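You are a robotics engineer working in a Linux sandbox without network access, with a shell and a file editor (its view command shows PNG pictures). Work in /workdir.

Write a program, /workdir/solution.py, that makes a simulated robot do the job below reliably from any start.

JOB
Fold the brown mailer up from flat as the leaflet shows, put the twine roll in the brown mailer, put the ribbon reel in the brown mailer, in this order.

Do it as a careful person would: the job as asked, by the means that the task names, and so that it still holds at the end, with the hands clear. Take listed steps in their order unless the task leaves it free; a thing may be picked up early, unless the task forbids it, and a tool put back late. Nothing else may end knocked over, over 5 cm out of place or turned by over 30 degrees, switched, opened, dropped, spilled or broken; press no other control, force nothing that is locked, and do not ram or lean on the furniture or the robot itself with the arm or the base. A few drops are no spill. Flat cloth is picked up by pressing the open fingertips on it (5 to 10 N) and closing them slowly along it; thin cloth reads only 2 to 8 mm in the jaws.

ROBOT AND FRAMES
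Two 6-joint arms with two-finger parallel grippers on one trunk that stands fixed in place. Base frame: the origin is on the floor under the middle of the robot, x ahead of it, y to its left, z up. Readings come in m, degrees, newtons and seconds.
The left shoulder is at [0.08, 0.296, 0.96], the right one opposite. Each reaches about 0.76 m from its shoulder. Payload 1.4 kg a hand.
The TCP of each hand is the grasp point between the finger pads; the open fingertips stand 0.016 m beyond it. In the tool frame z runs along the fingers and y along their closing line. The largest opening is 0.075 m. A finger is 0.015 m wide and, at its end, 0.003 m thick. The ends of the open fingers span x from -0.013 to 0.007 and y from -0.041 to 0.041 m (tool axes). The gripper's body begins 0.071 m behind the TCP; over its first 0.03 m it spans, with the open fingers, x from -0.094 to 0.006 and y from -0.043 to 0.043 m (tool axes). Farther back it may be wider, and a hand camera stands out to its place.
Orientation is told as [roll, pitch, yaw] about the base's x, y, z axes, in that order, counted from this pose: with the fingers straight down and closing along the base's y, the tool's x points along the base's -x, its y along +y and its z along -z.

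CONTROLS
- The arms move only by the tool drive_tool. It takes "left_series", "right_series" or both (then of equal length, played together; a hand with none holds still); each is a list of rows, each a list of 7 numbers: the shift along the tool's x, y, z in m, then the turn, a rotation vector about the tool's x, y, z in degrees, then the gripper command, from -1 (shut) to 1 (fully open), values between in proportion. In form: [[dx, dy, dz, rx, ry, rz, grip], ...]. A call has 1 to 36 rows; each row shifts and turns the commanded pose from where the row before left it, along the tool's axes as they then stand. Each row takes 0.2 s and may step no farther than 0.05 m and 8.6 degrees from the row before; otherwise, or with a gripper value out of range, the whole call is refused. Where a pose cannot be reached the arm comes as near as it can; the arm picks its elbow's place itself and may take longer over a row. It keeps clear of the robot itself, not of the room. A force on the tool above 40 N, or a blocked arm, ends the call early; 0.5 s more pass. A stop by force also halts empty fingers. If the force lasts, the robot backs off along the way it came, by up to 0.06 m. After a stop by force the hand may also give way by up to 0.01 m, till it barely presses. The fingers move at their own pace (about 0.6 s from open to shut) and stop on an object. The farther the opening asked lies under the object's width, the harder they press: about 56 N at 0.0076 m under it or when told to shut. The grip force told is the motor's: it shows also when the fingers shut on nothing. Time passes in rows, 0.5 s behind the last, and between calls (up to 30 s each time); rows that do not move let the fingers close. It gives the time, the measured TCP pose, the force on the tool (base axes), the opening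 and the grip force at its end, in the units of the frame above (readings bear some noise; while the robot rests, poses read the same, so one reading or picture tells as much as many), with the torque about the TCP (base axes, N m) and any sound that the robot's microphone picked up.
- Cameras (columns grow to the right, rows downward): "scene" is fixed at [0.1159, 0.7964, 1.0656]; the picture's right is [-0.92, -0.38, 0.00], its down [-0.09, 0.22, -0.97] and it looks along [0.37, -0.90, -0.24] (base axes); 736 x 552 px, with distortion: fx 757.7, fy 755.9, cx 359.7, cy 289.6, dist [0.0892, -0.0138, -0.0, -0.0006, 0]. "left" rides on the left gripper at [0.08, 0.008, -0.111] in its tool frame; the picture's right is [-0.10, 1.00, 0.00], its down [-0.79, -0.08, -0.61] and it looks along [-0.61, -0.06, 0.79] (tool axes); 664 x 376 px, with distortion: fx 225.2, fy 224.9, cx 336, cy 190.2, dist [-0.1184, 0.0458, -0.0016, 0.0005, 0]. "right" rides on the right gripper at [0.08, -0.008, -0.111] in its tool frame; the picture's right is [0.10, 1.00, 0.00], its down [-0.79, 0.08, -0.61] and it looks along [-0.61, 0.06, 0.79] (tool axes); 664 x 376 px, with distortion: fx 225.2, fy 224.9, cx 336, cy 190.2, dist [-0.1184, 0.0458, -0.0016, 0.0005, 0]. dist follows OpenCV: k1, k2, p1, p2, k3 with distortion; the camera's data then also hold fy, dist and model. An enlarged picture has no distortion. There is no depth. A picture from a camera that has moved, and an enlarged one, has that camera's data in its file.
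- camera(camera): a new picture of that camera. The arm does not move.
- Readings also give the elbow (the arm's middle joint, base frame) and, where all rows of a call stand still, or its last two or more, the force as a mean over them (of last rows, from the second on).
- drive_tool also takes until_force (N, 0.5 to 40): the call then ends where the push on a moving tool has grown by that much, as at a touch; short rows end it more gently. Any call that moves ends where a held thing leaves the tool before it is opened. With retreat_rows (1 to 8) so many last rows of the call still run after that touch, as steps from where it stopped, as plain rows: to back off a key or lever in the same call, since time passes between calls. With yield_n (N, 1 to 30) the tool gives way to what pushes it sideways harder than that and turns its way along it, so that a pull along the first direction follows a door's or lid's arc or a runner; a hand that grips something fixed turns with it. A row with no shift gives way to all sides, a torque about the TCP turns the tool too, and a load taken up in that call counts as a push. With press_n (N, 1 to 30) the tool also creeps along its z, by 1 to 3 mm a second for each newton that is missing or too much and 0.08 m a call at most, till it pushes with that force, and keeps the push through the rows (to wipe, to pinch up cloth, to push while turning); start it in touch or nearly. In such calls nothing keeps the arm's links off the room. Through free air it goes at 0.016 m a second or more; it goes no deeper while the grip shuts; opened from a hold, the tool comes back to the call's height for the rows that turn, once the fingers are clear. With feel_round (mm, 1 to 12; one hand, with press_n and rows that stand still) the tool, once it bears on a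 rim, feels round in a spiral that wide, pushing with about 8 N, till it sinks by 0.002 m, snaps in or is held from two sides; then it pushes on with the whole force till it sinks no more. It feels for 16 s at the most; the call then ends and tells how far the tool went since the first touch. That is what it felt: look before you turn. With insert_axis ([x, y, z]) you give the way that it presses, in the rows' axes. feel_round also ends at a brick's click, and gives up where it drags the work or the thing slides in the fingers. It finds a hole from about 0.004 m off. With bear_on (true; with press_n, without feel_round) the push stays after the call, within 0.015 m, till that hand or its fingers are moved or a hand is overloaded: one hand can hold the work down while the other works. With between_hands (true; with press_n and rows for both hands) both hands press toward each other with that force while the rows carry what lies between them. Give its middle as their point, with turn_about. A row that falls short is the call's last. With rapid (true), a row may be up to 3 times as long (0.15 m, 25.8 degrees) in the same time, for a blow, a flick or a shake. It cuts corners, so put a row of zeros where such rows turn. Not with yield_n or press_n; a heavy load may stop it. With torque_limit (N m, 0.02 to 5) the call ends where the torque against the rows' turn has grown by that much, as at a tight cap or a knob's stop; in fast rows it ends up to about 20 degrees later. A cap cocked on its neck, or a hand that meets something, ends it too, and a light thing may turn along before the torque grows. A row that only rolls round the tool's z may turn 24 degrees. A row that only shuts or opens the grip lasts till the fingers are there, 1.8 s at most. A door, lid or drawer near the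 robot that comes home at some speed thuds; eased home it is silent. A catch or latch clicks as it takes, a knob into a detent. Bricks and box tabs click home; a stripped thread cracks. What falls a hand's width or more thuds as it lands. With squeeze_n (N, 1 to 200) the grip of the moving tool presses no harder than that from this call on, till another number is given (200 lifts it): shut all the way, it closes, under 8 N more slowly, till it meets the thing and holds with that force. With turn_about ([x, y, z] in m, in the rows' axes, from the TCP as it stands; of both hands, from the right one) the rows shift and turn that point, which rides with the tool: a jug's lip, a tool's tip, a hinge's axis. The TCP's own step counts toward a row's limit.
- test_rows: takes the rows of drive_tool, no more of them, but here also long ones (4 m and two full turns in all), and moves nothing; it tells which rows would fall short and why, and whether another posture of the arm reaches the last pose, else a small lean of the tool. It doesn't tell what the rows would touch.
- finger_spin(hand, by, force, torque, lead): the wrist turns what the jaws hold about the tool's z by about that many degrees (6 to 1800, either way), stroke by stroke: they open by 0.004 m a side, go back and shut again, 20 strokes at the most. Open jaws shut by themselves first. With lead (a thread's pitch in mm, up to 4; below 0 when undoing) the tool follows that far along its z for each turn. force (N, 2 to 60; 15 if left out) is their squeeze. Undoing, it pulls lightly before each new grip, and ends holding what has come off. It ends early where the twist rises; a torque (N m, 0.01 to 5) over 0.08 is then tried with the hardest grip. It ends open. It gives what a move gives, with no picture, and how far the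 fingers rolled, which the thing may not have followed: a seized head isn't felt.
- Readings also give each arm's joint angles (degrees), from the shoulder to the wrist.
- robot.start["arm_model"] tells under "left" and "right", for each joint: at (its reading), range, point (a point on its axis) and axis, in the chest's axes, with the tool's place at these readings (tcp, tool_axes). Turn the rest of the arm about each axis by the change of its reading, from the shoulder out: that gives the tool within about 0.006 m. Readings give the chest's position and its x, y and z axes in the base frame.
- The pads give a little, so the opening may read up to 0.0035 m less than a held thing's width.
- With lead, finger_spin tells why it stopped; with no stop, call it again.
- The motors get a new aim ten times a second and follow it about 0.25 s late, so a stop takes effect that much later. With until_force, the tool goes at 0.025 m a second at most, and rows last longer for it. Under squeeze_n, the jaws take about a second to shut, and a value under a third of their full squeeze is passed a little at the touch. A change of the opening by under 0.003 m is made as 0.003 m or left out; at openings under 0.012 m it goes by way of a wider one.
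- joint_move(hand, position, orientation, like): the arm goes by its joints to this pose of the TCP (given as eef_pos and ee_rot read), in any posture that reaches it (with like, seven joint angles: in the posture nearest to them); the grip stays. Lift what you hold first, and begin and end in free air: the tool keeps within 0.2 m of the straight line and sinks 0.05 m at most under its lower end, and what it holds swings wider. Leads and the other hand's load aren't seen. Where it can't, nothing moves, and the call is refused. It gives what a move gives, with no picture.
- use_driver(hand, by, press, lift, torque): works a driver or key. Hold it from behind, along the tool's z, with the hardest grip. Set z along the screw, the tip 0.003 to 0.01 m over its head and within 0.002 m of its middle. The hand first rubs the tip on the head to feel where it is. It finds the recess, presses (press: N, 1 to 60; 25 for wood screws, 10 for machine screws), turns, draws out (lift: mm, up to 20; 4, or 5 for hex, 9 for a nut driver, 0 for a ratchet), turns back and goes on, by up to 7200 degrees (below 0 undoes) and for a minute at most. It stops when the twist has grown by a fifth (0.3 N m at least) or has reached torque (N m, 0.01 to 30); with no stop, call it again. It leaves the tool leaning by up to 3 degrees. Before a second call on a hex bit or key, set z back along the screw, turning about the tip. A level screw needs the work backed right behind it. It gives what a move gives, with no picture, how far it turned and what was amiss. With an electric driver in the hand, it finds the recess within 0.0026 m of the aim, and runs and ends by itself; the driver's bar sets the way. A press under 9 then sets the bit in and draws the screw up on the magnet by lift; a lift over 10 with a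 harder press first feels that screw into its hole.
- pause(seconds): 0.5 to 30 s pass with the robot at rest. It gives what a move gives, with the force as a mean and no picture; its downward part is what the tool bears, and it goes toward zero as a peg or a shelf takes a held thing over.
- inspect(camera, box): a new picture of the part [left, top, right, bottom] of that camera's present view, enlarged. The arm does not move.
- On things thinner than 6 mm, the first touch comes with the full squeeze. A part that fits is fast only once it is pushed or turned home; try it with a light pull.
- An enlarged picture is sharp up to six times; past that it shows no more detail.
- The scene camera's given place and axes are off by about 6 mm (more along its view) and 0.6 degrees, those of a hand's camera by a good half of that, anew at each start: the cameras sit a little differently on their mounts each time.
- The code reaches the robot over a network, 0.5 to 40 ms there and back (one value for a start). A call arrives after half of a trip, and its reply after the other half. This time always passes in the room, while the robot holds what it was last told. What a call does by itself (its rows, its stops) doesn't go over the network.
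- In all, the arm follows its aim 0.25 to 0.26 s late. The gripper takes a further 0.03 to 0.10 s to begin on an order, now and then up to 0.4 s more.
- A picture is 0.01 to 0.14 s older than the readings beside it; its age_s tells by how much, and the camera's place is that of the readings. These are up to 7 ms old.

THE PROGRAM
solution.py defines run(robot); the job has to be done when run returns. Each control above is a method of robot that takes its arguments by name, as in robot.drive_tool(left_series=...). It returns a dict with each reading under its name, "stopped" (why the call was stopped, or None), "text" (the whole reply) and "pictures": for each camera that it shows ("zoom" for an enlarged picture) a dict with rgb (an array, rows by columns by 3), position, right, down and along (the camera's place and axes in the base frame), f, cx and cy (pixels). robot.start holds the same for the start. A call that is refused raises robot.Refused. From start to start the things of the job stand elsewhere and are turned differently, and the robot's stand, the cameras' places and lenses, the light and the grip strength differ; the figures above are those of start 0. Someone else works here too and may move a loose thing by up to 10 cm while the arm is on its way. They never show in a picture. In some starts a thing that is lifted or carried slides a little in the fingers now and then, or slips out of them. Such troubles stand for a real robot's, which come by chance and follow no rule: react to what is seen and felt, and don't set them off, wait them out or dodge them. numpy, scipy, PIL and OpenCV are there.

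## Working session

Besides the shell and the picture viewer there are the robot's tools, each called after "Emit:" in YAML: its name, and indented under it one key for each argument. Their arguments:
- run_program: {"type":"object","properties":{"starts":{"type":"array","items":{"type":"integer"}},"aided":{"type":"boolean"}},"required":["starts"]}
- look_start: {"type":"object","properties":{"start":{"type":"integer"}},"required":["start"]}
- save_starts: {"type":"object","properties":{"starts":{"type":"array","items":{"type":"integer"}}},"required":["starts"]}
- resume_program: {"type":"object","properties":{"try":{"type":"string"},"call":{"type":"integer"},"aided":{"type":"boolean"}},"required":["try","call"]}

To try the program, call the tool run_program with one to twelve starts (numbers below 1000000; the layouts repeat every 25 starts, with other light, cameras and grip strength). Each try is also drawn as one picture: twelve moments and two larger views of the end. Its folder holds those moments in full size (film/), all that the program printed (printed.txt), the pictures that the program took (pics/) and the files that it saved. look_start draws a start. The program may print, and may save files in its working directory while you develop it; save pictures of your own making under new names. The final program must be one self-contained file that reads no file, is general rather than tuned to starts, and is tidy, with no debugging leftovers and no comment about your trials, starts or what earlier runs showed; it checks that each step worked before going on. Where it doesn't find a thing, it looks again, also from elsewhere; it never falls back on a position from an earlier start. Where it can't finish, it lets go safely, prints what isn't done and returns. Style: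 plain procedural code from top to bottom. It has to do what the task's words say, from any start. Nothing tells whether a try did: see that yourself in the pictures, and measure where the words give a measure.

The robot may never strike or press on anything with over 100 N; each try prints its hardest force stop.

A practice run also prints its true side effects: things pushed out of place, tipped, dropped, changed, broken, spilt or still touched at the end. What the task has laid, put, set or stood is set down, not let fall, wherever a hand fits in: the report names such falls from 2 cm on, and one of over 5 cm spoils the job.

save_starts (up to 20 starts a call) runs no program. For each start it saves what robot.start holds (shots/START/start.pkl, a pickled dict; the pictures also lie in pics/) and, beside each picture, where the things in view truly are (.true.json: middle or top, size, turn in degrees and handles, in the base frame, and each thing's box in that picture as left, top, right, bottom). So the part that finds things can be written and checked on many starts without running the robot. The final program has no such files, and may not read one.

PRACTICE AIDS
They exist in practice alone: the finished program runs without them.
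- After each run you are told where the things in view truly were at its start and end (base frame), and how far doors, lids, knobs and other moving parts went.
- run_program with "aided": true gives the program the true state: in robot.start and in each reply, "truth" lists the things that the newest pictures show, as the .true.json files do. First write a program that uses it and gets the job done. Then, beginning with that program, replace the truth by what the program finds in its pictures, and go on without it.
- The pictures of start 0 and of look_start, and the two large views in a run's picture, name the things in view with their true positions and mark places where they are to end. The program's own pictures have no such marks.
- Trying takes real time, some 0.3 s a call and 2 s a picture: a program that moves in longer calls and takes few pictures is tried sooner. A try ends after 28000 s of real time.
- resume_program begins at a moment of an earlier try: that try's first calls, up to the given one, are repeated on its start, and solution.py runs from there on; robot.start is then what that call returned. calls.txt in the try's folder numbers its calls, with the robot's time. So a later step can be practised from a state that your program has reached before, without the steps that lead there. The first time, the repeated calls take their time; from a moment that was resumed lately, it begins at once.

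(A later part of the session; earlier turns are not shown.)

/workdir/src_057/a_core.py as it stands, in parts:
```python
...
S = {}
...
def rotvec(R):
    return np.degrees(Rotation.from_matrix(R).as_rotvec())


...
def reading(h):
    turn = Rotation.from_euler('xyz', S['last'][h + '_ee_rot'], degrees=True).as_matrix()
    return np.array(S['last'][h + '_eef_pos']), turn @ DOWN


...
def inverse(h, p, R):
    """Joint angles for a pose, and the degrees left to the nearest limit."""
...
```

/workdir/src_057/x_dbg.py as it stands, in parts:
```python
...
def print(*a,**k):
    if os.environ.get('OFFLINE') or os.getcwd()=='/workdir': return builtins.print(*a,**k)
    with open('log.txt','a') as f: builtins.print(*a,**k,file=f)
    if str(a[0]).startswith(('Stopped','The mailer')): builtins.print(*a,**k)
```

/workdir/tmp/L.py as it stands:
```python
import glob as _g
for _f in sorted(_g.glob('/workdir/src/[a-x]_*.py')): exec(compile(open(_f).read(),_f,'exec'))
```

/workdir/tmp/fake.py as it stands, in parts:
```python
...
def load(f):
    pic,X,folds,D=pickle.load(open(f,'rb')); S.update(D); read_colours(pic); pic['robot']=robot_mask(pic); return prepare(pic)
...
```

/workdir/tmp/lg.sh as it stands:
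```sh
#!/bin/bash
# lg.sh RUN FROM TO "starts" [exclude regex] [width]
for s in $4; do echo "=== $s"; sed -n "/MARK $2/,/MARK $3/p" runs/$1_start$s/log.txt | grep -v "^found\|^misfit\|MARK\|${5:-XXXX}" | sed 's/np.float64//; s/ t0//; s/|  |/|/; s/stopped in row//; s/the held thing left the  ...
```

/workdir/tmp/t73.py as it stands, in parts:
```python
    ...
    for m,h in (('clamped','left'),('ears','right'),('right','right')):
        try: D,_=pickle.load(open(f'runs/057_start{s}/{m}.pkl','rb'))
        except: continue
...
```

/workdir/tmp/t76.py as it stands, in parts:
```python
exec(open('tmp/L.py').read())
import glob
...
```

```bash
cd /workdir; for s in 0 19 21 2 4 18 7 8 9 11 12; do echo "=== $s"; sed -n "/MARK clamped/,/MARK left/p" runs/057_start$s/log.txt | grep "SEE\|shut\|down\|again\|closed\|seat\|(-2, 25)\|clamp wall" | sed 's/np.float64//; s/ t0//; s/|  |/|/; s/  */ /g; s/M\[[^]]*\] y[-0-9]*//; s/f\[[^]]*\]//; s/heard: /!/; s/SEE.*0\.[0-9][0-9]* F/F/; s/ tuck[0-9/]*//; s/ lid[-0-9/]*//; s/[rl]:\[[-0-9]*,[-0-9]*,/z/; s/[]|]//g; s/  */ /g' | awk '{printf "%s;", $0} /closed|clamp wall/{print ""}' | cut -c1-700; echo; done
```

```text
=== 0
 F83 B85 ri16 li19; F83 B87 ri16 li19 ro12 rt51; (-2, 25) w27 [ 4. 48. rbe91 ri47 ; shut 12 w16.5 rfe90 rbe89 ro89 rt90 ri73 z32 ; shut 25 w15.4 rt85 ri79 z32 ; shut 45 w12.6 ro90 rt75 ri94 z33 ; down 9 w13.7 rt73 ri98 z26 ; down 15 w13.7 z21 ; down 20 w9.8 lbe94 rt70 ri110 z4 ; again ri106 z20 ; shut 12 w10.6 B88 ri110 z19 ; shut 25 w10.6 z19 ; shut 45 w10.6 z19 ; down 9 w10.6 rt73 ri107 z16 ; down 15 w10.6 rt74 ri106 z8 ; down 20 w10.9 rt77 ri104 z-1 ; again rt73 ri106 z17 ; shut 12 w10.1 z16 ; shut 25 w10.1 z16 ; shut 45 w10.1 z16 ; down 9 w10.4 z13 ; down 15 w10.4 rt76 z6 ; down 20 w10.4 ri104 z-1 ;closed 0 ;
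 F82 B89 ri95 li19 ro91 rt85/75; seat 8 z51 ; seat 16 rt79 ri100 z48 ;seated ;clamp wall w8.7 ri102 z15 ;
 F85/82 B87 ri95/102 li21/18 ro92 rt85/78; F87 B87 ri95/100 li15 ro93/90 rt85/80 lo11 lt52; (-2, 25) w26 [-0. 30. li49 ; shut 12 w19.9 lfe90 li61 z28 ; shut 25 w19.3 lt96 li64 z28 ; shut 45 w17.6 lt89 li73 z28 ; down 9 w19.0 lo89 lt92 li70 z23 ; down 15 w19.6 z20 ; down 20 w20.7 z13 ; again lt71 li102 t1 z24 ; shut 12 w8.7 li109 z23 ; shut 25 w8.7 z23 ; shut 45 w8.7 z23 ; down 9 w8.7 z19 ; down 15 w8.7 z16 ; down 20 w8.7 z13 ; again lt77 li102 t1 z23 ; shut 12 w9.0 lt78 z20 ; shut 25 w9.0 z20 ; shut 45 w9.0 z20 ; down 9 w9.0 z16 ; down 15 w9.0 lt81 li100 z14 !click;closed 1 F89 rt82 t1 ;
 F86/89 B89 ri95/98 li95 ro94/90 rt85/82 lo90 lt85/81; seat 8 lt85 li94 z51 ; seat 16 lt95 li84 z46 ;seated ;

=== 19
 F85/81 B85 ri17 li19; F84/81 B86 ri12/16 li19 ro12 rt51/46; (-2, 25) w26 [ 0. 24. rfe90 rt86 ri71 ; shut 12 w14.0 rt72 ri100 z22 ; shut 25 w9.6 rt70 ri110 z23 ; shut 45 w9.6 z23 ; down 9 w9.6 z20 ; down 15 w9.6 z19 ; down 20 w9.6 rt73 ri107 z16 ; again rt70 ri106 z24 ; shut 12 w9.6 ri110 z24 ; shut 25 w9.6 z24 ; shut 45 w9.6 z24 ; down 9 w9.6 rt72 ri108 z21 ; down 15 w10.0 rt81 ri100 z7 !click;closed 1 B88 t1 ;
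 F83/88 B88 ri95 li19 ro90 rt85/80; seat 8 z52 ; seat 16 rt92 ri87 z45 ;seated ;clamp wall w8.8 F88 z15 ;
 F84/88 B89 ri95/88 li20 ro94/90 rt85/92; F83/89 B89 ri95/86 li15 ro95/90 rt85/94 lo12 lt52; (-2, 25) w26 [-1. 28. li50 ; shut 12 w20.0 li61 z28 ; shut 25 w19.2 lt93 li66 z28 ; shut 45 w18.0 lt88 li74 z28 ; down 9 w18.4 z24 ; down 15 w19.6 lfe91 lt90 z20 ; down 20 w20.8 lfe89 lt89 z12 ; again lt71 li106 z25 ; shut 12 w9.2 li110 z23 ; shut 25 w9.2 z23 ; shut 45 w9.2 z23 ; down 9 w9.2 lt80 li100 z19 !click;closed 1 ;
 F83/89 B89 ri95/86 li95 ro94/90 rt85/94 lo91 lt85/80; seat 8 lt85 li94 z51 ; seat 16 lt95 li84 z47 ;seated ;

=== 21
 SEE27 right [428, -19 -89 d[2,-1,-1 y0.5 239 1.0 F85/81 B89 ri16 li16; F84/81 B88 ri14 li16 ro14 rt49; (-2, 25) w26 [-1. 28. rt78 ri74 ; shut 12 w14.8 rfe92 rt74 ri95 z25 ; shut 25 w8.7 rfe90 rt69 ri111 z25 ; shut 45 w8.7 z25 ; down 9 w9.2 z14 ; down 15 w9.2 z6 ; down 20 w9.2 z2 ; again ro89 rt66 ri99 z25 ; shut 12 w8.7 rt70 ri111 z23 ; shut 25 w8.7 z23 ; shut 45 w8.7 z23 ; down 9 w8.7 z21 ; down 15 w8.7 z20 ; down 20 w8.7 z17 ; again rt66 ri99 z25 ; shut 12 w9.0 rt69 ri111 z24 ; shut 25 w9.0 z24 ; shut 45 w9.0 z24 ; down 9 w9.0 z15 ; down 15 w9.0 z6 ; down 20 w9.0 z3 ;closed 0 rfe87 ro52 rt50 ri66 ;
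 F84/81 B87 ri67 li16 ro52 rt48; F83 B88 ri67 li16 ro52 rt49; (-2, 25) w26 [-2. 22. rt69 ri89 ; shut 12 w8.7 ri111 z18 ; shut 25 w8.7 z18 ; shut 45 w8.7 z18 ; down 9 w8.7 z15 ; down 15 w8.7 z14 ; down 20 w8.7 z13 ; again rt67 ri97 z25 ; shut 12 w9.0 rt69 ri111 z23 ; shut 25 w9.0 z23 ; shut 45 w9.0 z23 ; down 9 w9.2 rt70 z14 ; down 15 w9.2 ri109 z4 ; down 20 w9.2 z2 ; again rt66 ri98 z24 ; shut 12 w8.7 rt69 ri111 z23 ; shut 25 w8.7 z23 ; shut 45 w8.7 z23 ; down 9 w8.7 z21 ; down 15 w8.7 z19 ; down 20 w8.7 z15 ;closed 0 rfe87 ro52 rt50 ri66 ;
 F84 B88 ri66 li16 ro52 rt47;

=== 2
 F85/82 B88/86 ri16 li15; SEE30 right [426, -27 -89 d[2,0,0 y-0.2 246 1.02 F84 B88 ri14/11 li15 ro13 rt52/54; (-2, 25) w26 [ 0. 27. rfe92 ri69 ; shut 12 w17.1 rt81 ri85 z24 ; shut 25 w9.8 rt69 ri110 z24 ; shut 45 w9.8 z24 ; down 9 w9.5 rfe90 rt80 ri100 z13 ; down 15 w9.5 z3 ; down 20 w9.5 z2 ; again z22 ; shut 12 w9.2 z22 ; shut 25 w9.2 z22 ; shut 45 w9.2 z22 ; down 9 w9.0 z19 ; down 15 w9.0 z17 ; down 20 w9.0 z15 ; again z24 ; shut 12 w9.2 z22 ; shut 25 w9.2 z22 ; shut 45 w9.2 z22 ; down 9 w9.5 z13 !click;closed 1 ;
 F85/82 B88 ri95 li15 ro90 rt85/80; seat 8 z53 ; seat 16 rt83 ri96 z51 ;seated ;clamp wall w8.7 z14 ;
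 F85 B89 ri95 li17 ro96/90 rt85; F87 B89 ri95 li15 ro96/90 rt86 lo11 lt54; (-2, 25) w26 [-0. 26. li49 ; shut 12 w19.9 lfe90 li61 z24 ; shut 25 w19.0 lt94 li66 z24 ; shut 45 w17.4 lt87 li75 z25 ; down 9 w18.5 lt90 li73 z23 ; down 15 w20.7 z16 ; down 20 w22.1 z9 ; again lt88 li76 rt87 ri93 t1 z22 ; shut 12 w18.5 lt85 li80 t1 z21 ; shut 25 w9.0 lt70 li110 z20 ; shut 45 w9.0 z20 ; down 9 w8.7 z18 ; down 15 w8.7 z17 ; down 20 w8.7 lt74 li107 z15 ; again lt77 li102 z24 ; shut 12 w9.2 lt79 z22 ; shut 25 w9.2 z22 ; shut 45 w9.2 z22 ; down 9 w9.5 F89 lt86 li95 z12 !click;closed 1 ;
 F84/89 B90 ri95 li95 ro97/90 rt85 lo91 lt85; seat 8 lt90 li89 z48 ; seat 16 lt95 li84 z45 ;seated ;

=== 4
 F85/82 B92/87 ri15 li15; F84 B89 ri17/13 li15 ro12 rt52/56; (-2, 25) w25 [-0. 20. rfe90 ri75 ; shut 12 w13.2 rt72 ri101 z18 ; shut 25 w8.6 rt70 ri110 z18 ; shut 45 w8.6 z18 ; down 9 w8.6 z17 ; down 15 w8.6 z16 ; down 20 w8.6 rt72 z14 ; again rt74 ri105 z21 ; shut 12 w9.1 z19 ; shut 25 w9.1 z19 ; shut 45 w9.1 z19 ; down 9 w9.4 rt78 ri102 z9 ; down 15 w9.4 z2 ; down 20 w9.4 z1 ; again z20 ; shut 12 w9.1 z19 ; shut 25 w9.1 z19 ; shut 45 w9.1 z19 ; down 9 w9.4 z11 ; down 15 w9.1 z2 ; down 20 w9.1 rt80 ri100 z2 ;closed 0 ;
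 F85/82 B88 ri95 li15 ro91 rt85/79; seat 8 z50 !click; seat 16 rt84 ri96 z48 ;seated lfe101 ;clamp wall w8.6 z12 ;
 F87 B90/88 ri95 li17 ro93/90 rt85; F87 B89 ri95 li16 ro94/90 rt85 lo10 lt53; (-2, 25) w26 [-1. 25. li52 ; shut 12 w20.4 lfe89 lt97 li63 z24 ; shut 25 w19.4 lt92 li69 z24 ; shut 45 w18.5 lt87 li76 z24 ; down 9 w19.2 lt89 li74 z21 ; down 15 w20.2 z17 ; down 20 w22.8 B88 z7 ; again lt87 li77 t1 z18 ; shut 12 w17.3 lt78 li92 rt89 t1 z17 ; shut 25 w8.9 lt71 li109 t1 z16 ; shut 45 w8.9 z16 ; down 9 w9.4 lt80 li100 z10 !click;closed 1 F89 li98 ;
 F84/89 B90 ri95/91 li95 ro93/90 rt85/89 lo89 lt85/81; seat 8 lt90 li89 z48 ; seat 16 lt95 li84 z45 ;seated ;

=== 18
 F84 B86 ri19 li16; F83 B87 ri15 li16 ro12 rt51/46; (-2, 25) w26 [-0. 24. ro88 ri72 ; shut 12 w18.0 rt81 ri86 z22 ; shut 25 w9.5 ro90 rt70 ri110 z22 ; shut 45 w9.5 z22 ; down 9 w9.2 z20 ; down 15 w9.2 z19 ; down 20 w9.2 z17 ; again B87 ri98 z26 ; shut 12 w9.2 lbe96 ri110 z25 ; shut 25 w9.2 z25 ; shut 45 w9.2 z25 ; down 9 w9.0 z24 ; down 15 w9.0 z23 ; down 20 w9.0 z20 ; again lfe97 rt68 ri97 z28 ; shut 12 w9.5 rt70 ri110 z26 ; shut 25 w9.5 z26 ; shut 45 w9.5 z26 ; down 9 w9.7 rt75 ri106 z21 ; down 15 w9.5 rt76 ri104 z10 ; down 20 w9.5 z1 ;closed 0 ri102 ;
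 F83 B89 ri95 li16 ro91 rt85/77; seat 8 rt81 ri98 z52 !click; seat 16 rt95 ri86 z45 ;seated ;clamp wall w8.8 F88 z14 ;
 F84/88 B89 ri95/86 li17 ro96/90 rt86/94; F83/89 B89 ri95/86 li15 ro94/90 rt85/95 lo11 lt54; (-2, 25) w25 [-0. 27. li50 ; shut 12 w20.0 lfe92 li60 z27 ; shut 25 w19.5 lt96 li62 z27 ; shut 45 w18.0 lt90 li72 z27 ; down 9 w19.8 lfe90 lt94 li68 z23 ; down 15 w21.0 z17 ; down 20 w23.0 z9 ; again lo89 lt91 li72 t2 z21 ; shut 12 w20.3 lt87 li77 t2 z20 ; shut 25 w9.0 lt71 li109 t1 z19 ; shut 45 w9.0 z19 ; down 9 w9.2 lt80 li100 z12 !click;closed 1 li98 ;
 F83/89 B90 ri95/86 li95 ro94/90 rt86/95 lo90 lt85/81; seat 8 lt92 li88 z50 ; seat 16 lt95 li84 z48 ;seated ;

=== 7
 F84/81 B89/86 ri15 li15; F84/81 B88 ri12/15 li15 ro12 rt50/47; (-2, 25) w27 [-1. 25. ri72 ; shut 12 w16.0 rfe91 ro90 rt75 ri94 z23 ; shut 25 w9.5 rfe90 rt70 ri110 z23 ; shut 45 w9.5 z23 ; down 9 w9.2 z20 ; down 15 w9.2 z19 ; down 20 w9.2 rt72 ri108 z17 ; again ri106 z22 ; shut 12 w9.2 z22 ; shut 25 w9.2 z22 ; shut 45 w9.2 z22 ; down 9 w9.2 z19 ; down 15 w9.2 z18 ; down 20 w9.2 rt74 z15 ; again z24 ; shut 12 w9.5 lbe94 z23 ; shut 25 w9.5 z23 ; shut 45 w9.5 z23 ; down 9 w9.9 rt76 ri104 z18 ; down 15 w9.9 rt78 ri102 z9 ; down 20 w9.7 z0 ;closed 0 ;
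 F83 B88 ri95 li15 ro91 rt85/77; seat 8 z52 ; seat 16 rt81 ri98 z48 !click;seated ;clamp wall w8.6 F88 z14 ;
 F88 B90 ri95/99 li16 ro94/90 rt85/81; F84/88 B90 ri95/98 li17/13 ro93/90 rt85/82 lo12 lt51; (-2, 25) w25 [-1. 30. li49 ; shut 12 w18.9 li62 z28 ; shut 25 w18.1 lt94 li67 z28 ; shut 45 w17.4 lo90 lt90 li71 z28 ; down 9 w18.3 lt93 li68 z25 ; down 15 w18.5 lfe90 z22 ; down 20 w20.8 z14 ; again lo88 lt79 li83 z25 ; shut 12 w15.1 li91 z24 ; shut 25 w8.8 lo90 lt70 li110 z24 ; shut 45 w8.8 z24 ; down 9 w8.6 z20 ; down 15 w8.6 z19 ; down 20 w8.6 z15 ; again lt73 li94 z26 ; shut 12 w8.8 lt70 li110 z23 ; shut 25 w8.8 z23 ; shut 45 w8.8 z23 ; down 9 w8.8 z21 ; down 15 w8.8 z18 ; down 20 w8.8 lt72 li109 z15 ;closed 0 lt76 li103 ;
 F87 B89 ri95/98 li95/102 ro94/90 rt85/83 lo90 lt85/77; seat 8 z49 ; seat 16 lt95 li84 z44 ;seated ;

=== 8
 F85/81 B86 ri19 li10/14; F84/81 B87 ri15 li14 ro12 rt52/47; (-2, 25) w28 [-1. 22. rfe89 ri78 ; shut 12 w10.1 B87 rt71 ri109 z20 ; shut 25 w10.1 z20 ; shut 45 w10.1 z20 ; down 9 w9.5 z17 ; down 15 w9.5 z16 ; down 20 w9.5 z14 ; again rt68 ri101 z23 ; shut 12 w9.9 rt70 ri110 z22 ; shut 25 w9.9 z22 ; shut 45 w9.9 z22 ; down 9 w9.9 rt71 z18 ; down 15 w9.9 ri108 z10 ; down 20 w9.9 rt73 z2 ; again z21 ; shut 12 w9.5 z20 ; shut 25 w9.5 z20 ; shut 45 w9.5 z20 ; down 9 w9.2 z18 ; down 15 w9.2 z17 ; down 20 w9.2 z14 ;closed 0 ri106 ;
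 F84/82 B88 ri95 li14 ro91 rt85/73; seat 8 z51 ; seat 16 rt81 ri98 z47 !click;seated ;clamp wall w8.8 F88 lfe98 rt82 z12 ;
 F88 B88 ri95/98 li15 ro93/90 rt85/82; F86 B88 ri95 li14 ro93/90 rt85 lo13 lt53; (-2, 25) w26 [-1. 29. li49 ; shut 12 w19.4 lfe92 li61 z27 ; shut 25 w18.9 lt95 li64 z28 ; shut 45 w17.8 lo90 lt91 li70 z28 ; down 9 w19.4 lt95 li65 z24 ; down 15 w20.5 lfe89 lo89 z20 ; down 20 w21.8 z15 ; again lt93 li69 t1 z23 ; shut 12 w20.0 lt90 li72 z23 ; shut 25 w17.8 lt84 li81 z23 ; shut 45 w8.6 lt71 li110 z22 ; down 9 w8.6 z19 ; down 15 w8.6 z18 ; down 20 w8.6 z16 ; again z26 ; shut 12 w8.8 z25 ; shut 25 w8.8 z25 ; shut 45 w8.8 z25 ; down 9 w8.8 z23 ; down 15 w9.0 lt80 li101 z21 ; down 20 w9.0 lt82 li98 z16 !click;closed 1 F89 ;
 SEE32 left [427, 21 -98 d[-2,1,-1 y0.4 211 1.0 F85/89 B89 ri95 li95 ro93/90 rt85 lo90 lt85/82; seat 8 lt87 li92 z51 ; seat 16 lt95 li84 z48 ;seated ;

=== 9
 F85/81 B89 ri17 li18; F85/81 B88 ri12 li18 ro13 rt52; (-2, 25) w25 [-0. 27. rfe92 ri71 ; shut 12 w15.3 rt77 ri92 z25 ; shut 25 w8.8 rfe90 rt69 ri111 z25 ; shut 45 w8.8 z25 ; down 9 w9.2 rt72 ri108 z19 ; down 15 w9.2 z7 ; down 20 w9.2 z1 ; again lfe96 ri106 z23 ; shut 12 w9.1 z22 ; shut 25 w9.1 z22 ; shut 45 w9.1 z22 ; down 9 w9.2 rt74 z16 ; down 15 w9.2 ri105 z6 ; down 20 w9.2 rt76 z1 ; again z23 ; shut 12 w9.0 z22 ; shut 25 w9.0 z22 ; shut 45 w9.0 z22 ; down 9 w9.0 z19 ; down 15 w9.0 z17 ; down 20 w9.0 z15 ;closed 0 ;
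 F85/82 B88 ri95 li18 ro91 rt85/75; seat 8 z54 ; seat 16 rt79 ri100 z49 ;seated rt77 ri102 ;clamp wall w8.7 z13 ;
 F85/82 B90 ri95/103 li19 ro93/90 rt85/78; F87 B87 ri95/101 li13 ro94/90 rt85/80 lo12 lt51; (-2, 25) w26 [-1. 25. lfe93 li54 ; shut 12 w20.7 lfe90 lo89 lt96 li64 z24 ; shut 25 w19.3 lo90 lt89 li72 z24 ; shut 45 w8.5 lt70 li110 z24 ; down 9 w8.5 z23 ; down 15 w8.5 z22 ; down 20 w8.5 z17 ;closed 1 F89 lt80 li99 ;
 F85/89 B89 ri95/100 li95 ro94/90 rt85/80 lo90 lt85/80; seat 8 lt87 li92 z50 ; seat 16 lt95 li84 z47 ;seated ;

=== 11
 F84/81 B88 ri14 li17; F83 B89 ri12 li17 ro13 rt53; (-2, 25) w26 [-0. 27. ri70 ; shut 12 w15.0 rfe91 rt77 ri92 z26 ; shut 25 w9.0 rt69 ri111 z26 ; shut 45 w9.0 z26 ; down 9 w9.2 rt73 ri108 z15 ; down 15 w9.2 z9 ; down 20 w9.2 z2 ; again z25 ; shut 12 w9.0 z24 ; shut 25 w9.0 z24 ; shut 45 w9.0 z24 ; down 9 w9.2 rt76 ri104 z20 ; down 15 w9.2 rt78 ri103 z12 ; down 20 w9.2 z3 ; again z25 ; shut 12 w9.2 z24 ; shut 25 w9.2 z24 ; shut 45 w9.2 z24 ; down 9 w9.2 z20 ; down 15 w9.2 z12 ; down 20 w9.2 z4 ;closed 0 ;
 F83 B89 ri95 li17 ro90 rt85/78; seat 8 ri101 z54 ; seat 16 rt80 ri99 z51 ;seated ;clamp wall w8.8 z15 ;
 F89 B90 ri95/99 li19 ro95/90 rt85/81; F86 B89 ri95 li15 ro94/90 rt85 lo11 lt54; (-2, 25) w26 [-1. 27. li51 ; shut 12 w19.5 lfe89 lt96 li64 z25 ; shut 25 w17.7 lt89 li74 z25 ; shut 45 w17.0 lo90 lt85 li79 z25 ; down 9 w17.7 lt87 li77 z23 ; down 15 w19.8 z16 ; down 20 w20.0 z12 ; again lt85 li80 t1 z21 ; shut 12 w17.7 lt82 li84 ri96 t1 z21 ; shut 25 w9.0 lt71 li109 z18 ; shut 45 w9.0 z18 ; down 9 w9.2 lt80 li100 z14 !click;closed 1 li99 ;
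 F84/89 B90 ri95 li95 ro94/90 rt85 lo90 lt85/80; seat 8 lt93 li86 z49 ; seat 16 lt95 li84 z46 ;seated ;

=== 12
 F83 B85 ri16 li13; F83 B86 ri12/15 li13 ro12 rt52/47; (-2, 25) w26 [-1. 25. rfe92 ri69 ; shut 12 w15.3 rt77 ri92 z22 ; shut 25 w8.8 rfe90 rt70 ri110 z22 ; shut 45 w8.8 z22 ; down 9 w9.4 rt77 ri103 z20 ; down 15 w9.4 rt80 ri101 z9 ; down 20 w9.4 z1 ; again z22 ; shut 12 w9.4 z21 ; shut 25 w9.4 z21 ; shut 45 w9.4 z21 ; down 9 w9.4 z18 ; down 15 w9.4 z10 !click;closed 1 ;
 F83 B87 ri95 li13 ro91 rt85/79; seat 8 z50 ; seat 16 rt82 ri97 z46 ;seated ;clamp wall w8.8 lbe94 z16 ;
 F88 B88 ri95/98 li14/12 ro94/90 rt85/82; F89 B88 ri95 li15 ro94/90 rt85 lo10 lt52/55; (-2, 25) w26 [ 0. 23. li58 ; shut 12 w20.8 lt92 li70 z23 ; shut 25 w18.2 lo90 lt82 li83 z23 ; shut 45 w8.6 lt69 li111 z23 ; down 9 w8.6 z20 ; down 15 w8.6 z19 ; down 20 w8.6 z15 ; again lo89 lt74 li96 z25 ; shut 12 w8.6 lt71 li110 z24 ; shut 25 w8.6 z24 ; shut 45 w8.6 z24 ; down 9 w8.6 z21 ; down 15 w8.6 z19 ; down 20 w8.6 z16 ; again z22 ; shut 12 w9.1 z21 ; shut 25 w9.1 z21 ; shut 45 w9.1 z21 ; down 9 w8.6 z18 ; down 15 w8.6 z16 ; down 20 w8.6 z14 ;closed 0 lt76 li103 ;
 F88 B89 ri95 li95 ro94/90 rt85 lo90 lt85/77; seat 8 lt87 li92 z53 ; seat 16 lt95 li84 z49 ;seated ;
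```

```bash
cd /workdir; grep -n "def clamp_ears" -A32 src_054/*.py | cut -d- -f3- | cut -c1-150; for s in $(ls -d runs/054_start* | sed 's/.*start//'); do echo "== $s"; grep -B6 -A3 "^clamp" runs/054_start$s/log.txt | cut -c1-120 | tail -9; done 2>&1 | head -90
```

```text
== 0
== 11
unhold |  |  
== MARK ears call 398 t 639.5
  SEE24 left [395, -17] -90 d[-1,0,-2] y-0.8 291 0.96 F112/74 tuck16 B70 lid-5 ri15 li15
  on ears w2.5 | lbe84 | M[4,2,0] y1 t0  l:[-9,3,24] f[2,-1,1]
CUT stopped in row 5 (left hand): the held thing left the tool; the comman []
clamp w0.0 | F84 B73 lfe46 lbe60 | M[11,9,0] y7 t0  l:[-1,-16,0] f[0,-4,24]
  SEE25 right [404, -31] -84 d[2,0,0] y-0.5 226 0.91 F91/83 tuck18 B74 lid-5 ri16 li15
  SEE26 right [405, -32] -84 d[3,1,-1] y-0.6 215 0.9 F95 tuck17 B74 lid-5 ri16 li15
  ear 108 | B75 rbe111 | M[-3,-1,0] y1 t0  r:[19,-73,27] f[-1,-1,1]
== 12
left front ear | F76 lfe82 |   l:[-32,164,52] f[2,-1,-2]
unhold |  |  
== MARK ears call 414 t 691.0
  SEE26 left [465, 11] -90 d[-3,1,0] y-0.2 304 0.99 F113/76 tuck17 B68 lid-1 ri18 li16
  on ears w2.6 | lbe86 | M[4,1,-1] y0 t0  l:[-9,5,24] f[0,0,0]
clamp w2.1 | F89 lfe84 lbe89 | M[5,-1,-1] y1 t0  l:[-8,7,6] f[1,-1,21]
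  SEE27 right [460, 3] -89 d[2,-3,-2] y0.1 205 0.92 F89 tuck23 B69 lid-6 ri19 li16
  ear 108 | rbe107 | M[-2,3,-1] y-0 t0  r:[18,-72,24] f[-6,-1,4]
  ear 130 short 0 | rbe126 | M[-1,3,-1] y-0 t0  r:[31,-60,32] f[-1,-1,1]
== 17
unhold |  |  
== MARK ears call 400 t 656.3
  SEE24 left [410, 27] -90 d[-1,0,-2] y0.3 305 0.98 F116/75 tuck15 B69 lid-6 ri18 li15
  on ears w2.4 | lbe85 | M[4,2,0] y1 t0  l:[-8,4,23] f[0,-1,0]
CUT stopped in row 3 (left hand): the held thing left the tool; the comman []
clamp w0.0 | F82 B74 lfe48 lbe61 | M[13,10,0] y10 t0  l:[5,-19,0] f[-1,-3,22]
  SEE25 right [420, 11] -80 d[3,0,0] y0.0 230 0.92 F91/82 tuck18 B75 lid-6 ri19 li15
  SEE26 right [422, 10] -80 d[5,1,-1] y-0.0 234 0.94 F96 tuck15 B75 lid-5 ri18 li15
  ear 108 | rbe109 | M[-5,-1,0] y-1 t0  r:[18,-73,25] f[-1,-2,0]
== 19
== 2
left front ear | lfe80 |   l:[-33,163,53] f[-5,-3,0]
unhold |  | M[0,3,-1] y0 t0 
== MARK ears call 459 t 710.5
  SEE28 left [395, -17] -91 d[-1,-2,-4] y0.1 300 1.01 F117/74 tuck21/17 B70 lid-3/-1 ri14 li14
  on ears w0.8 | lfe83 lbe83 | M[6,2,0] y1 t0  l:[-7,4,21] f[1,-1,0]
clamp w2.2 | F84 B73 lfe71 lbe68 lo2 | M[11,-6,2] y-5 t2  l:[1,-5,0] f[2,0,21]
  SEE29 right [389, -31] -95 d[3,0,1] y0.6 174 0.72 F89/84 tuck26 B76 lid-6 ri17/14 li14
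  SEE30 right [388, -32] -95 d[4,0,1] y0.7 193 0.79 F92/84 tuck28 B75 lid-5 ri17/14 li14
  ear 108 | rbe113 | M[-4,-1,1] y-2 t1  r:[17,-73,27] f[-2,-1,2]
== 21
left front ear | lfe78 |   l:[-31,164,53] f[-1,0,-2]
unhold |  |  
== MARK ears call 515 t 810.9
  SEE36 left [412, -7] -91 d[-2,-1,-3] y-0.3 308 0.99 F111/73 tuck25/17 B71 lid-4/-1 ri13 li16
  on ears w0.0 | lbe71 | M[2,1,-1] y0 t0  l:[-9,5,25] f[1,0,0]
clamp w0.0 | F82 lfe69 lbe68 | M[4,-8,0] y5 t0  l:[5,-3,0] f[0,-1,22]
  SEE37 right [404, -14] -86 d[3,-1,0] y0.3 210 0.99 F90/82 tuck26 B74/69 lid-9 ri16 li16
  ear 108 | B72 lbe63 rbe112 | M[-3,1,0] y-0 t0  r:[20,-73,28] f[2,-2,0]
  ear 130 short 5 | B67 rbe129 |   r:[29,-62,30] f[-3,-2,2]
== 22
left front ear | lfe81 |   l:[-30,166,54] f[5,-2,-6]
unhold |  | M[1,3,-1] y0 t0 
== MARK ears call 406 t 659.4
  SEE24 left [413, -16] -89 d[-2,-2,-3] y-0.2 299 0.98 F110/72 tuck32/24 B70 lid-4/-1 ri14 li17
  on ears w0.0 | tuck24 | M[3,3,-1] y0 t0  l:[-8,3,24] f[1,0,0]
clamp w0.0 | F84 lfe73 lbe66 | M[3,-8,0] y5 t0  l:[2,-4,0] f[2,-1,22]
  SEE25 right [404, -21] -83 d[2,-1,0] y0.7 191 0.9 F91/84 tuck33 B73/69 lid-9 ri17 li17
  ear 108 | B72 lbe60 rbe107 | M[-2,1,0] y-1 t0  r:[17,-75,24] f[-3,-2,-5]
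  ear 130 short 6 | B69 rbe126 |   r:[30,-63,29] f[-5,-2,6]
== 24
left front ear | lfe79 |   l:[-33,164,53] f[4,0,-5]
unhold |  | M[0,3,-1] y0 t0 
== MARK ears call 424 t 666.9
  SEE27 left [391, 22] -91 d[-1,-2,-3] y0.1 283 0.97 F107/74 tuck28/24 B71 lid-6/-3 ri17 li16
  on ears w0.0 | lfe86 | M[2,2,0] y-0 t0  l:[-7,3,23] f[0,-1,1]
clamp w0.0 | F93 lfe94 | M[2,0,-1] y1 t0  l:[-10,7,5] f[-3,1,19]
  SEE28 right [388, 18] -90 d[2,-2,-1] y0.3 208 0.95 F90/93 tuck33 B71 lid-8 ri18 li16
  ear 108 | B74 rbe111 | M[-2,2,-1] y-0 t0  r:[21,-73,27] f[-1,-1,1]
  ear 130 short 2 | B68 rbe130 |   r:[30,-60,28] f[-1,-1,1]
== 3
left front ear | F76 lfe81 |   l:[-31,166,51] f[3,-1,-4]
unhold |  |  
== MARK ears call 461 t 727.7
  SEE31 left [458, -13] -90 d[-2,1,-2] y0.3 297 0.97 F115/76 tuck20 B69 lid-3 ri14 li13
  on ears w2.7 | lbe84 | M[3,0,0] y-0 t0  l:[-10,1,23] f[1,-1,0]
clamp w2.7 | F93 B71 lbe87 | M[5,-2,0] y2 t0  l:[-9,3,2] f[0,0,19]
  SEE32 right [457, -20] -87 d[1,0,-1] y0.6 216 0.98 F92 tuck24 B73 lid-5 ri15 li13
  ear 108 | rbe113 |   r:[18,-70,27] f[3,-2,3]
  ear 130 short 1 | rbe132 |   r:[29,-59,31] f[-1,-1,0]
== 4
left front ear | lfe81 |   l:[-30,163,52] f[0,0,-1]
unhold |  | M[2,2,-1] y0 t0 
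== MARK ears call 416 t 683.3
  SEE24 left [467, 14] -92 d[-2,-2,-2] y-0.1 292 0.98 F115/74 tuck25/20 B70 lid-4/-1 ri16 li17
  on ears w2.6 | lbe86 | M[7,3,-1] y0 t0  l:[-10,6,24] f[0,0,0]
clamp w2.9 | F94 B83 lfe49 lbe64 | M[15,30,-1] y15 t0  l:[-3,2,2] f[3,-3,23]
  SEE25 right [474, 13] -90 d[-15,-22,-1] y-13.3 43 0.19 F88/94 tuck36 B86/84 lid-11 ri16 li17
```

```bash
cd /workdir; for s in $(ls -d runs/056_start* | sed 's/.*start//'); do echo "== $s $(sed -n '/MARK ears/,/MARK right/p' runs/056_start$s/log.txt | grep -o "^clamp w[0-9.]* | [^|]*\|SEE[0-9]* right\| F[0-9/]*\| B[0-9/]*\|seat 16 | [^|]*\|closed [^|]*|[^|]*" | tr '\n' ' ' | cut -c1-260)"; done; tmp/lg.sh 057 ears right "3" "XXXX" 130 | head -30
```

```text
== 0  F84  B64/61  B85 clamp w2.2 |   SEE28 right  F84  B91/86  B87  B88  B90 SEE29 right  F84/81  B91 SEE30 right  F84/81  B91  B91  F78 closed 0 |   SEE31 right  F85/78  B94 SEE32 right  F84/78  B93  F87 closed 0 | F77 rfe49  SEE33 right  F84/77  B94  B74 
== 1  F85/81  B63  B85 clamp w2.1 |   SEE27 right  F85/81  B86  B86  B88 SEE28 right  F85/81  B88 SEE29 right  F85/81  B88 closed 0 | rfe88 rbe87 ro52 rt48 ri64  SEE30 right  F85/81  B88 SEE31 right  F85/81  B88  F84 closed 0 | lbe95 ri108  SEE32 right  F84  B88  F
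== 10  F85/81  B65/62  B86 clamp w2.1 |   SEE27 right  F83  B88  B87  B89 SEE28 right  F82  B89 closed 0 | rfe86 rbe89 ro8 rt77 ri19  SEE29 right  F84/92  B91 SEE30 right  F84/92  B90 SEE31 right  F84/92  B90  B90  F85  F82 closed 1 | lfe92 lbe92 rt80 ri99  SEE32 ri
== 14  F85/82  B66/63  B87 clamp w2.0 |   SEE29 right  F84  B89 SEE30 right  F84  B90 closed 0 | ri109  SEE31 right  F84  B88 SEE32 right  F84  B88  F86 closed 0 | lfe92 lbe92 rt74 ri105  SEE33 right  F83/86  B90 seat 16 | rt95 ri84   F88 
== 18  F83  B71/3  F83  B71/3  F83  B71/3 
== 19  F86/81  B65  B87 clamp w2.0 |   SEE26 right  F85/81  B88  B89  B90 SEE27 right  F84/81  B90 SEE28 right  F85/81  B90 closed 0 |   SEE29 right  F86/81  B90 SEE30 right  F84/81  B90 closed 0 |   SEE31 right  F85/81  B90  B76 
== 2  F85/82  B88/4  F84  B89/4  F85/82  B89/4 
== 21  F85/81  B64  B87 clamp w2.2 |   SEE28 right  F85/81  B91/87 SEE29 right  F85/81  B89 closed 0 | lfe94 rfe86 ro52 rt53 ri62  SEE30 right  F84/81  B88 SEE31 right  F84/81  B88  B89 closed 0 | rfe88 ro52 rt42 ri66  SEE32 right  F86/81  B90  B74 
== 23  F84  B61  B86 clamp w1.9 |   SEE23 right  F84  B87  B88  B90 SEE24 right  F85/82  B89 SEE25 right  F85/82  B89 closed 0 | rfe88 rbe87 ro52 rt48 ri64  SEE26 right  F85/82  B90 SEE27 right  F84  B90  B92 closed 0 | rbe88 ro52 rt48 ri65  SEE28 right  F83  B91  B
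== 4 
== 5  F85/81  B64  B84 clamp w2.0 |   SEE28 right  F85/82  B85 SEE29 right  F85/82  B84 closed 0 | rfe88 rbe84 ro52 rt52 ri64  SEE30 right  F85/82  B83 SEE31 right  F84  B83 closed 0 | rfe87 rbe84 ro52 rt52 ri64  SEE32 right  F84/82  B83  B72 
== 6  F85/81  B63  B81 clamp w2.2 |   SEE26 right  F84  B86/81 SEE27 right  F85/82  B83 closed 0 | rbe85 ro52 rt55 ri60  SEE28 right  F85/82  B82 SEE29 right  F84  B83  F83  F81 closed 0 | rfe88 rbe86 ro52 rt28 ri69  SEE30 right  F84/81  B82  B73 
=== 3
 SEE30 left [463, -12] -95 d[-3,1,-1] y-0.0 219 0.92 F86/82 tuck18 B68/62 lid-9 ri14 li13
 around | M[3,-1,-1] y0 l:[27,85,35] f[-2,1,1]
 on ear w2.0 | lbe90 | l:[29,84,33] f[0,1,1]
 swung | B82 | l:[18,84,23] f[1,0,3]
CUT 6 (left hand): the arm was blocked; the commanded pose []
CUT 8 (left hand): the arm was blocked; the commanded pose []
clamp w2.0 | F72 lbe83 | M[7,17,2] y7 t2 l:[23,84,27] f[-1,-1,1]
unpin | F66 lbe84 | M[7,7,0] y5 
 SEE31 right [469, -22] -90 d[2,-1,-1] y0.3 229 1.0 F85/66 tuck20 B84 lid-3 ri14 li14
 (-101, (4.808207654690787)) w36 [-102. 7.] | M[-2,1,0] y-0 
 (-96, 24) w36 [-98. 23.] | ro6 rt3 ri17 | M[-2,0,0] y-0 
 (-76, 32) w30 [-79. 30.] | ro9 rt7 ri24 | M[-4,0,0] y-1 
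 deep w24.5 d-0.4 x4.0 | B84 lbe90 ro14 | M[-19,0,0] y-4 
 deep w14.7 d2.1 x4.0 | ri22 | M[-20,-1,0] y-5 
 deep w14.7 d2.2 x3.9 | 
 clamped w2.7 d3.3 | M[-21,-2,0] y-5 r:[-10,-45,23] f[-1,-1,0]
 roll 22 48 w2.5 | ro6 ri28 | M[-18,-3,0] y-5 r:[-12,-51,14] f[-1,0,0]
 roll 10 45 w2.5 | ro-0 rt9 ri35 | M[-15,-4,-1] y-5 r:[-13,-54,7] f[-2,1,6]
 roll 6 32 w2.7 | rt5 ri50 | M[-15,-4,0] y-5 r:[-13,-52,8] f[-3,-2,6]
 roll 5 18 w3.0 | rt1 ri68 | r:[-12,-50,8] f[-1,-1,11]
 roll 4 4 w3.0 | ri82 | r:[-10,-48,9] f[-6,0,11]
 roll 3 -8 w3.0 | ri95 | M[-15,-4,-1] y-5 r:[-9,-47,9] f[-3,0,12]
 roll 3 -16 w3.0 | ri103 | M[-14,-4,0] y-4 r:[-8,-46,9] f[-4,1,11]
 lifted w2.5 | lbe89 ro23 rt4 ri71 | M[-12,-2,1] y-3 t1 r:[-3,-41,36] f[2,-1,-2]
top | rt1 ri59 | M[-12,-3,-1] y-3 r:[-16,-50,99] f[3,2,-2]
 SEE32 right [466, -28] -93 d[18,1,-1] y0.1 179 0.7 F83/66 tuck26 B92/84 lid-10 ri19/59 li14 ro11/8 rt53/1
 (-62, (5.0)) w75 [-63. 6.] | ro8 | M[-18,-1,-1] y-0 
 (-50, (5.0)) w75 [-51. 6.] | 
 (-44, 17) w75 [-44. 14.] | ro10 | M[-18,-1,0] y-1 
```

```bash
cd /workdir; for s in 0 19 21 2 4 18 7 8 9 11 12 3; do echo "== $s $(grep -v SEE runs/057_start$s/log.txt | sed -n '/MARK station/,/MARK clamped/p' | grep -o "^ *[a-z ]*[0-9.]* |[^|]* F[0-9]*" | sed 's/|.* F/F/; s/  */ /g' | tr '\n' ';' | cut -c1-300)"; done; sed -n '/MARK ajar/,/MARK ears/p' runs/057_start21/log.txt | cut -c1-120
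```

```text
== 0 cracked 60.8 F18; over F135;raised F81;hold F76;pinched 2.5 F90;let go F81;pinched 2.2 F90;let go F81;hold F78; ear 128 F73; ear 128 F74; upright F85;straight F82;
== 19 cracked 60.0 F19; over F135;raised F81;hold F76;pinched 2.8 F90;dragged 2.8 F88;let go F81;pinched 2.4 F90;let go F81; ear 128 F73; ear 128 F74; upright F87;straight F81;
== 21 cracked 63.3 F18; over F135;raised F81;hold F76;pinched 2.8 F90;dragged 2.8 F88;let go F81;pinched 2.5 F90;dragged 2.5 F89;let go F81; ear 128 F73; upright F87;straight F81;
== 2 cracked 65.2 F14;cracked 67.2 F20; over F136;raised F81;hold F77;pinched 2.5 F90;let go F81;pinched 2.5 F90;let go F81; ear 128 F74; upright F87;straight F82;
== 4 cracked 64.1 F11;cracked 60.2 F19; over F136;raised F81;hold F77;pinched 2.4 F90;dragged 2.4 F88;let go F81;pinched 2.4 F90;dragged 2.4 F89;let go F81; ear 128 F72; upright F83;
== 18 cracked 64.5 F12;cracked 61.2 F20; over F135;raised F81;hold F77;pinched 2.5 F91;dragged 2.5 F88;let go F81;pinched 2.2 F91;let go F81; ear 128 F73; ear 128 F75; upright F85;straight F82;
== 7 cracked 64.3 F9;cracked 61.1 F18; over F136;raised F81;hold F76;pinched 2.5 F90;dragged 2.5 F88;let go F81;pinched 2.5 F90;let go F81; ear 128 F75; upright F88;straight F82;
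== 8 cracked 67.1 F14;cracked 64.5 F21; over F135;raised F81;hold F77;pinched 2.4 F90;let go F81;pinched 2.4 F90;let go F81; ear 128 F73; upright F86;straight F81;
== 9 cracked 60.8 F20; over F135;raised F81;hold F77;pinched 2.5 F90;dragged 2.5 F88;let go F81;pinched 2.5 F90;let go F81; ear 128 F73; upright F86;straight F81;
== 11 cracked 61.5 F19; over F135;raised F81;hold F75;pinched 2.5 F90;dragged 2.5 F88;let go F81;pinched 2.5 F90;let go F81; ear 128 F74; upright F87;straight F81;
== 12 cracked 62.1 F22; over F136;raised F82;hold F77;pinched 2.6 F90;dragged 2.6 F88;let go F82;pinched 2.3 F90;let go F82; ear 128 F73; ear 128 F75; upright F84;straight F82;
== 3 cracked 66.3 F22; over F136;raised F82;hold F78;pinched 2.5 F90;dragged 2.5 F88;let go F82;pinched 2.5 F90;let go F82; ear 128 F75; ear 128 F75; upright F87;straight F82;clamp w2.0 F72;unpin F66;
== MARK ajar call 414 t 634.5
hold |  | M[3,1,-1] y-0 t0  l:[-11,41,1] f[-3,2,22]
  SEE24 right [426, -20] -89 d[2,-1,-1] y0.6 239 1.0 F83 tuck19 B67 lid-2 ri16 li16
  ear 128 | rbe132 | M[-2,1,-1] y-1 t0  r:[28,-60,31] f[-2,-1,2]
  ear 149 short -2 | B63 rbe151 |   r:[41,-51,32] f[-1,1,-2]
right back ear | rbe87 |   r:[28,-162,52] f[0,1,-4]
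  ear 128 | F73 rfe143 |   r:[-29,-60,24] f[4,-2,3]
  ear 141 short -1 | rfe159 |   r:[-35,-53,24] f[2,-1,-2]
right front ear | rfe95 |   r:[-34,-164,51] f[1,0,-4]
unpin |  | M[-1,2,-1] y-1 t0 
hold |  |   r:[-12,-37,2] f[-4,-2,24]
  SEE25 left [428, -15] -89 d[-2,0,-2] y0.2 231 0.96 F84/73 tuck23 B67/62 lid-10 ri16 li17
  ear 128 | B70 lbe124 | M[2,0,-1] y-0 t0  l:[30,63,31] f[-1,2,0]
  ear 149 short -3 | B62 lbe140 |   l:[43,55,33] f[-2,1,0]
left back ear | lbe84 |   l:[33,167,54] f[-1,-1,-6]
  ear 128 | lfe135 | M[2,1,-1] y-0 t0  l:[-26,63,25] f[2,2,0]
  ear 141 short 5 | F71 lfe153 |   l:[-34,58,23] f[-1,2,0]
  ear 146 short -1 | lfe158 |   l:[-37,56,23] f[3,1,0]
left front ear | lfe95 |   l:[-31,168,50] f[0,0,-3]
  upright | F87 |   l:[-61,75,36] f[-5,3,4]
straight | F81 |   l:[-91,153,67] f[-1,-1,-2]
== MARK ears call 480 t 784.0
```

```bash
cd /workdir; ls src_052 src_054; grep -h "def clamp_ears" -A24 src_052/*.py src_054/*.py tmp/e_*.py 2>/dev/null | cut -c1-160 | head -80; ls -d runs/051* runs/052*; grep -h -B3 -A3 "clamp\|on ears" runs/051*/printed.txt runs/052*/printed.txt | cut -c1-140 | head -50
```

```text
src_052:
a_core.py
b_vis.py
c_cal.py
d_fold.py
x_dbg.py

src_054:
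a_core.py
b_vis.py
c_cal.py
c_find.py
d_fold.py
e_job.py
x_dbg.py
def clamp_ears(h, press=20):
    """Pinch both ears of one end and draw them down to the floor, which keeps both long walls upright."""
    F, R, tip = frame(h + ' outer'), stance(0, 0, 36, h == 'left'), (1, 0, 16)

    def point(y, z, opening, force=0.):
        return aim(h, F, (8 * SIDE[h], y, z), R, tip, opening, (0, 0, -force))

    approach(h, point(-2, 75, 40))
    go(h, point(-2, 22, 40), step=0.015, still=1)
    go(h, point(4, 22, 10), step=0.003)
    go(h, point(4, 22, 0), squeeze_n=7, still=3)
    rep(f'  on ears w{width(h):.1f}', h, F, tip)  # DEV
    for z, force in ((14, 2), (5, 4), (3, 10)):
        go(h, point(4, z, 0, force), step=0.008)
        rep(f'  ears {z} w{width(h):.1f}', h, F, tip)  # DEV
    S['pin'] = h, point(4, 3, 0, press)
    go(*S['pin'], step=0.012, still=1)
    go(*S['pin'], squeeze_n=200, still=1)
    rep(f'clamp ears w{width(h):.1f}', h, F, tip)  # DEV
    S['off'] = point(4, 5, 0), point(2, 10, 36), point(0, 80, 36)


def fold_ear(h, end, begin=0, goal=132):
    """Push an ear round with a fingertip from the side. end is 1 for the back ear, -1 for the front one."""
    F, s = upright(), SIDE[h]
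runs/051_start9
runs/052_start9
start | F82 B71 lid-3 tuck23 lfe86 lbe76 rfe68 rbe77 |  
  on ears w2.2 | lbe86 | M[4,2,-1] y-1 t0  l:[-10,4,22] f[0,0,1]
  ears 14 w2.5 | lbe87 | M[5,3,-1] y-1 t0  l:[-10,6,21] f[0,0,3]
  ears 5 w2.9 | F86 B83 lfe89 lbe89 | M[5,7,-1] y-1 t0  l:[-12,7,11] f[1,0,6]
  ears 3 w3.1 | F91 B88 lfe87 lbe87 | M[5,6,0] y0 t0  l:[-8,4,4] f[5,-2,12]
clamp ears w2.2 |  |   l:[-4,3,1] f[1,0,20]
== MARK clamped call 387 t 664.0
  seen right [422.72  -7.75] -89.9 vs truth [-3.81 -1.72 -1.98] -0.1 173 0.83
  (-101, 2.5) w36 | ri16 | M[-2,4,0] y0 t0  r:[-8,-103,4] f[0,-1,2]
  (-96, 24) w36 | ro5 rt3 ri21 |   r:[-8,-96,23] f[-2,-1,2]
--
  deep w14.6 | ro7 rt10 ri28 | M[-2,4,1] y0 t1  r:[2,-63,16] f[-2,-5,0]
radial 60.8 -8.0
  deep w14.6 |  |   r:[3,-60,14] f[-3,-6,0]
  clamped w2.8 r57.5 | rt14 ri22 | M[-3,5,1] y0 t1  r:[4,-56,13] f[-3,-7,1]
  roll (27, 35) w2.7 | rfe70 rt28 ri24 | M[-3,5,-1] y0 t0  r:[4,-56,10] f[-1,-4,0]
  roll (22, 20) w2.7 | ro4 rt44 |   r:[4,-56,9] f[0,-2,0]
  roll (17, 5) w2.7 | rt58 |   r:[4,-55,9] f[-1,-2,1]
--
start | F82 B71 lid-3 tuck23 lfe86 lbe76 rfe68 rbe77 |  
  on ears w2.4 | lbe85 | M[4,2,0] y0 t0  l:[-10,4,22] f[1,-1,1]
  ears 14 w2.4 |  | M[5,4,-1] y0 t0  l:[-11,3,21] f[7,-5,6]
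  ears 5 w2.9 | F86 B90 lbe87 | M[4,6,-1] y-1 t0  l:[-8,5,5] f[0,0,5]
  ears 3 w2.9 |  | M[4,6,0] y-1 t0  l:[-8,4,4] f[1,1,12]
clamp ears w2.2 | lfe88 | M[4,6,-1] y-1 t0  l:[-3,1,1] f[2,0,20]
== MARK clamped call 384 t 662.9
  seen right [422.32  -7.14] -90.3 vs truth [-4.24 -2.11 -2.2 ] 0.5 158 0.79
  start | ri16 | M[-2,4,-1] y-0 t0  r:[30,-126,24] f[1,-1,3]
  ear 60 | rbe79 |   r:[19,-101,24] f[1,0,0]
--
  deep w13.3 | ro27 |   r:[1,-50,25] f[-5,0,1]
radial 53.7 -4.5
  deep w13.2 |  |   r:[1,-49,25] f[0,-2,0]
  clamped w2.5 r52.2 | ro31 rt6 ri3 |   r:[1,-45,28] f[-2,-2,0]
  roll (27, 35) w2.7 | ro27 rt23 | M[-3,3,-1] y-0 t0  r:[2,-47,25] f[2,-1,0]
  roll (22, 20) w2.7 | ro20 rt47 |   r:[2,-50,20] f[3,-3,0]
  roll (17, 5) w2.7 | ro16 rt66 |   r:[2,-51,17] f[-3,-3,3]
```

```bash
cd /workdir; cat > tmp/t77.py <<'E'
exec(open('tmp/L.py').read())
import glob
for s in (0,19,21,2,4,18,3,7,8,9,11,12):
    out=f'{s:2d} '
    for m in ('ears','clamped','right'):
        try: D,n=pickle.load(open(f'runs/057_start{s}/{m}.pkl','rb'))
        except Exception: continue
        S.update(D)
        for h,way in S['pins'].items():
            p,R,_=way[0]; p0,R0,_=way[1]
            q=inverse(h,p,R)[0]; q0=inverse(h,p0,R0)[0]
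            out+=f"| {m} {np.linalg.norm(p-p0)*1000:.0f}mm {np.linalg.norm(rotvec(R0.T@R)):.0f}d dq{np.round(q-q0).astype(int).tolist()} now {np.linalg.norm(p-reading(h)[0])*1000:.0f} "
    print(out.replace(', ',','))
E
python3 tmp/t77.py; grep -n "blocked" -B2 runs/057_start3/calls.txt | cut -c1-200 | head -20; grep -c . runs/057_start3/calls.txt; sed -n 500,503p runs/057_start3/calls.txt | cut -c1-200
```

```text
 0 | ears 141mm 25d dq[0,7,4,15,1,-1] now 132 | clamped 128mm 23d dq[0,6,4,13,-3,0] now 122 | right 96mm 17d dq[0,6,3,7,-4,0] now 93 
19 | ears 139mm 25d dq[0,6,4,15,0,-1] now 129 | clamped 123mm 22d dq[0,6,4,13,-3,0] now 117 | right 88mm 16d dq[0,5,3,6,-5,0] now 85 
21 | ears 134mm 25d dq[0,6,4,15,1,-1] now 127 | clamped 113mm 21d dq[0,5,4,11,-5,0] now 106 
 2 | ears 132mm 24d dq[0,6,4,15,1,-1] now 124 | clamped 111mm 21d dq[0,5,4,11,-5,0] now 104 | right 97mm 18d dq[0,5,3,9,-3,0] now 91 
 4 | ears 142mm 26d dq[0,7,4,15,1,-1] now 134 | clamped 129mm 23d dq[0,6,4,13,-3,0] now 120 | right 101mm 18d dq[0,6,4,8,-3,0] now 92 
18 | ears 137mm 25d dq[0,6,4,14,-1,-1] now 129 | clamped 117mm 22d dq[0,5,4,13,-3,0] now 111 | right 87mm 16d dq[0,5,3,6,-5,0] now 83 
 3 | ears 140mm 25d dq[0,6,4,15,0,-1] now 132 | clamped 129mm 23d dq[0,6,4,13,-3,0] now 129 
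 7 | ears 140mm 25d dq[0,6,4,15,1,-1] now 133 | clamped 127mm 22d dq[0,6,4,12,-4,0] now 119 | right 99mm 17d dq[0,6,3,8,-4,0] now 96 
 8 | ears 138mm 25d dq[0,6,4,15,0,-1] now 131 | clamped 119mm 22d dq[0,5,4,13,-4,0] now 112 | right 90mm 16d dq[0,5,3,7,-4,0] now 86 
 9 | ears 140mm 25d dq[0,6,4,15,0,-1] now 131 | clamped 118mm 22d dq[0,5,4,13,-4,0] now 110 | right 97mm 17d dq[0,6,3,8,-4,0] now 92 
11 | ears 132mm 24d dq[0,6,4,15,1,-1] now 123 | clamped 116mm 21d dq[0,6,4,12,-5,0] now 109 | right 93mm 17d dq[0,5,3,8,-3,0] now 89 
12 | ears 143mm 26d dq[0,7,4,15,0,-1] now 134 | clamped 129mm 23d dq[0,6,4,13,-3,0] now 121 | right 97mm 17d dq[0,6,3,7,-4,0] now 95 
641
500 826.9 s drive_tool
501 828.8 s drive_tool
502 831.5 s drive_tool
503 833.1 s drive_tool
```

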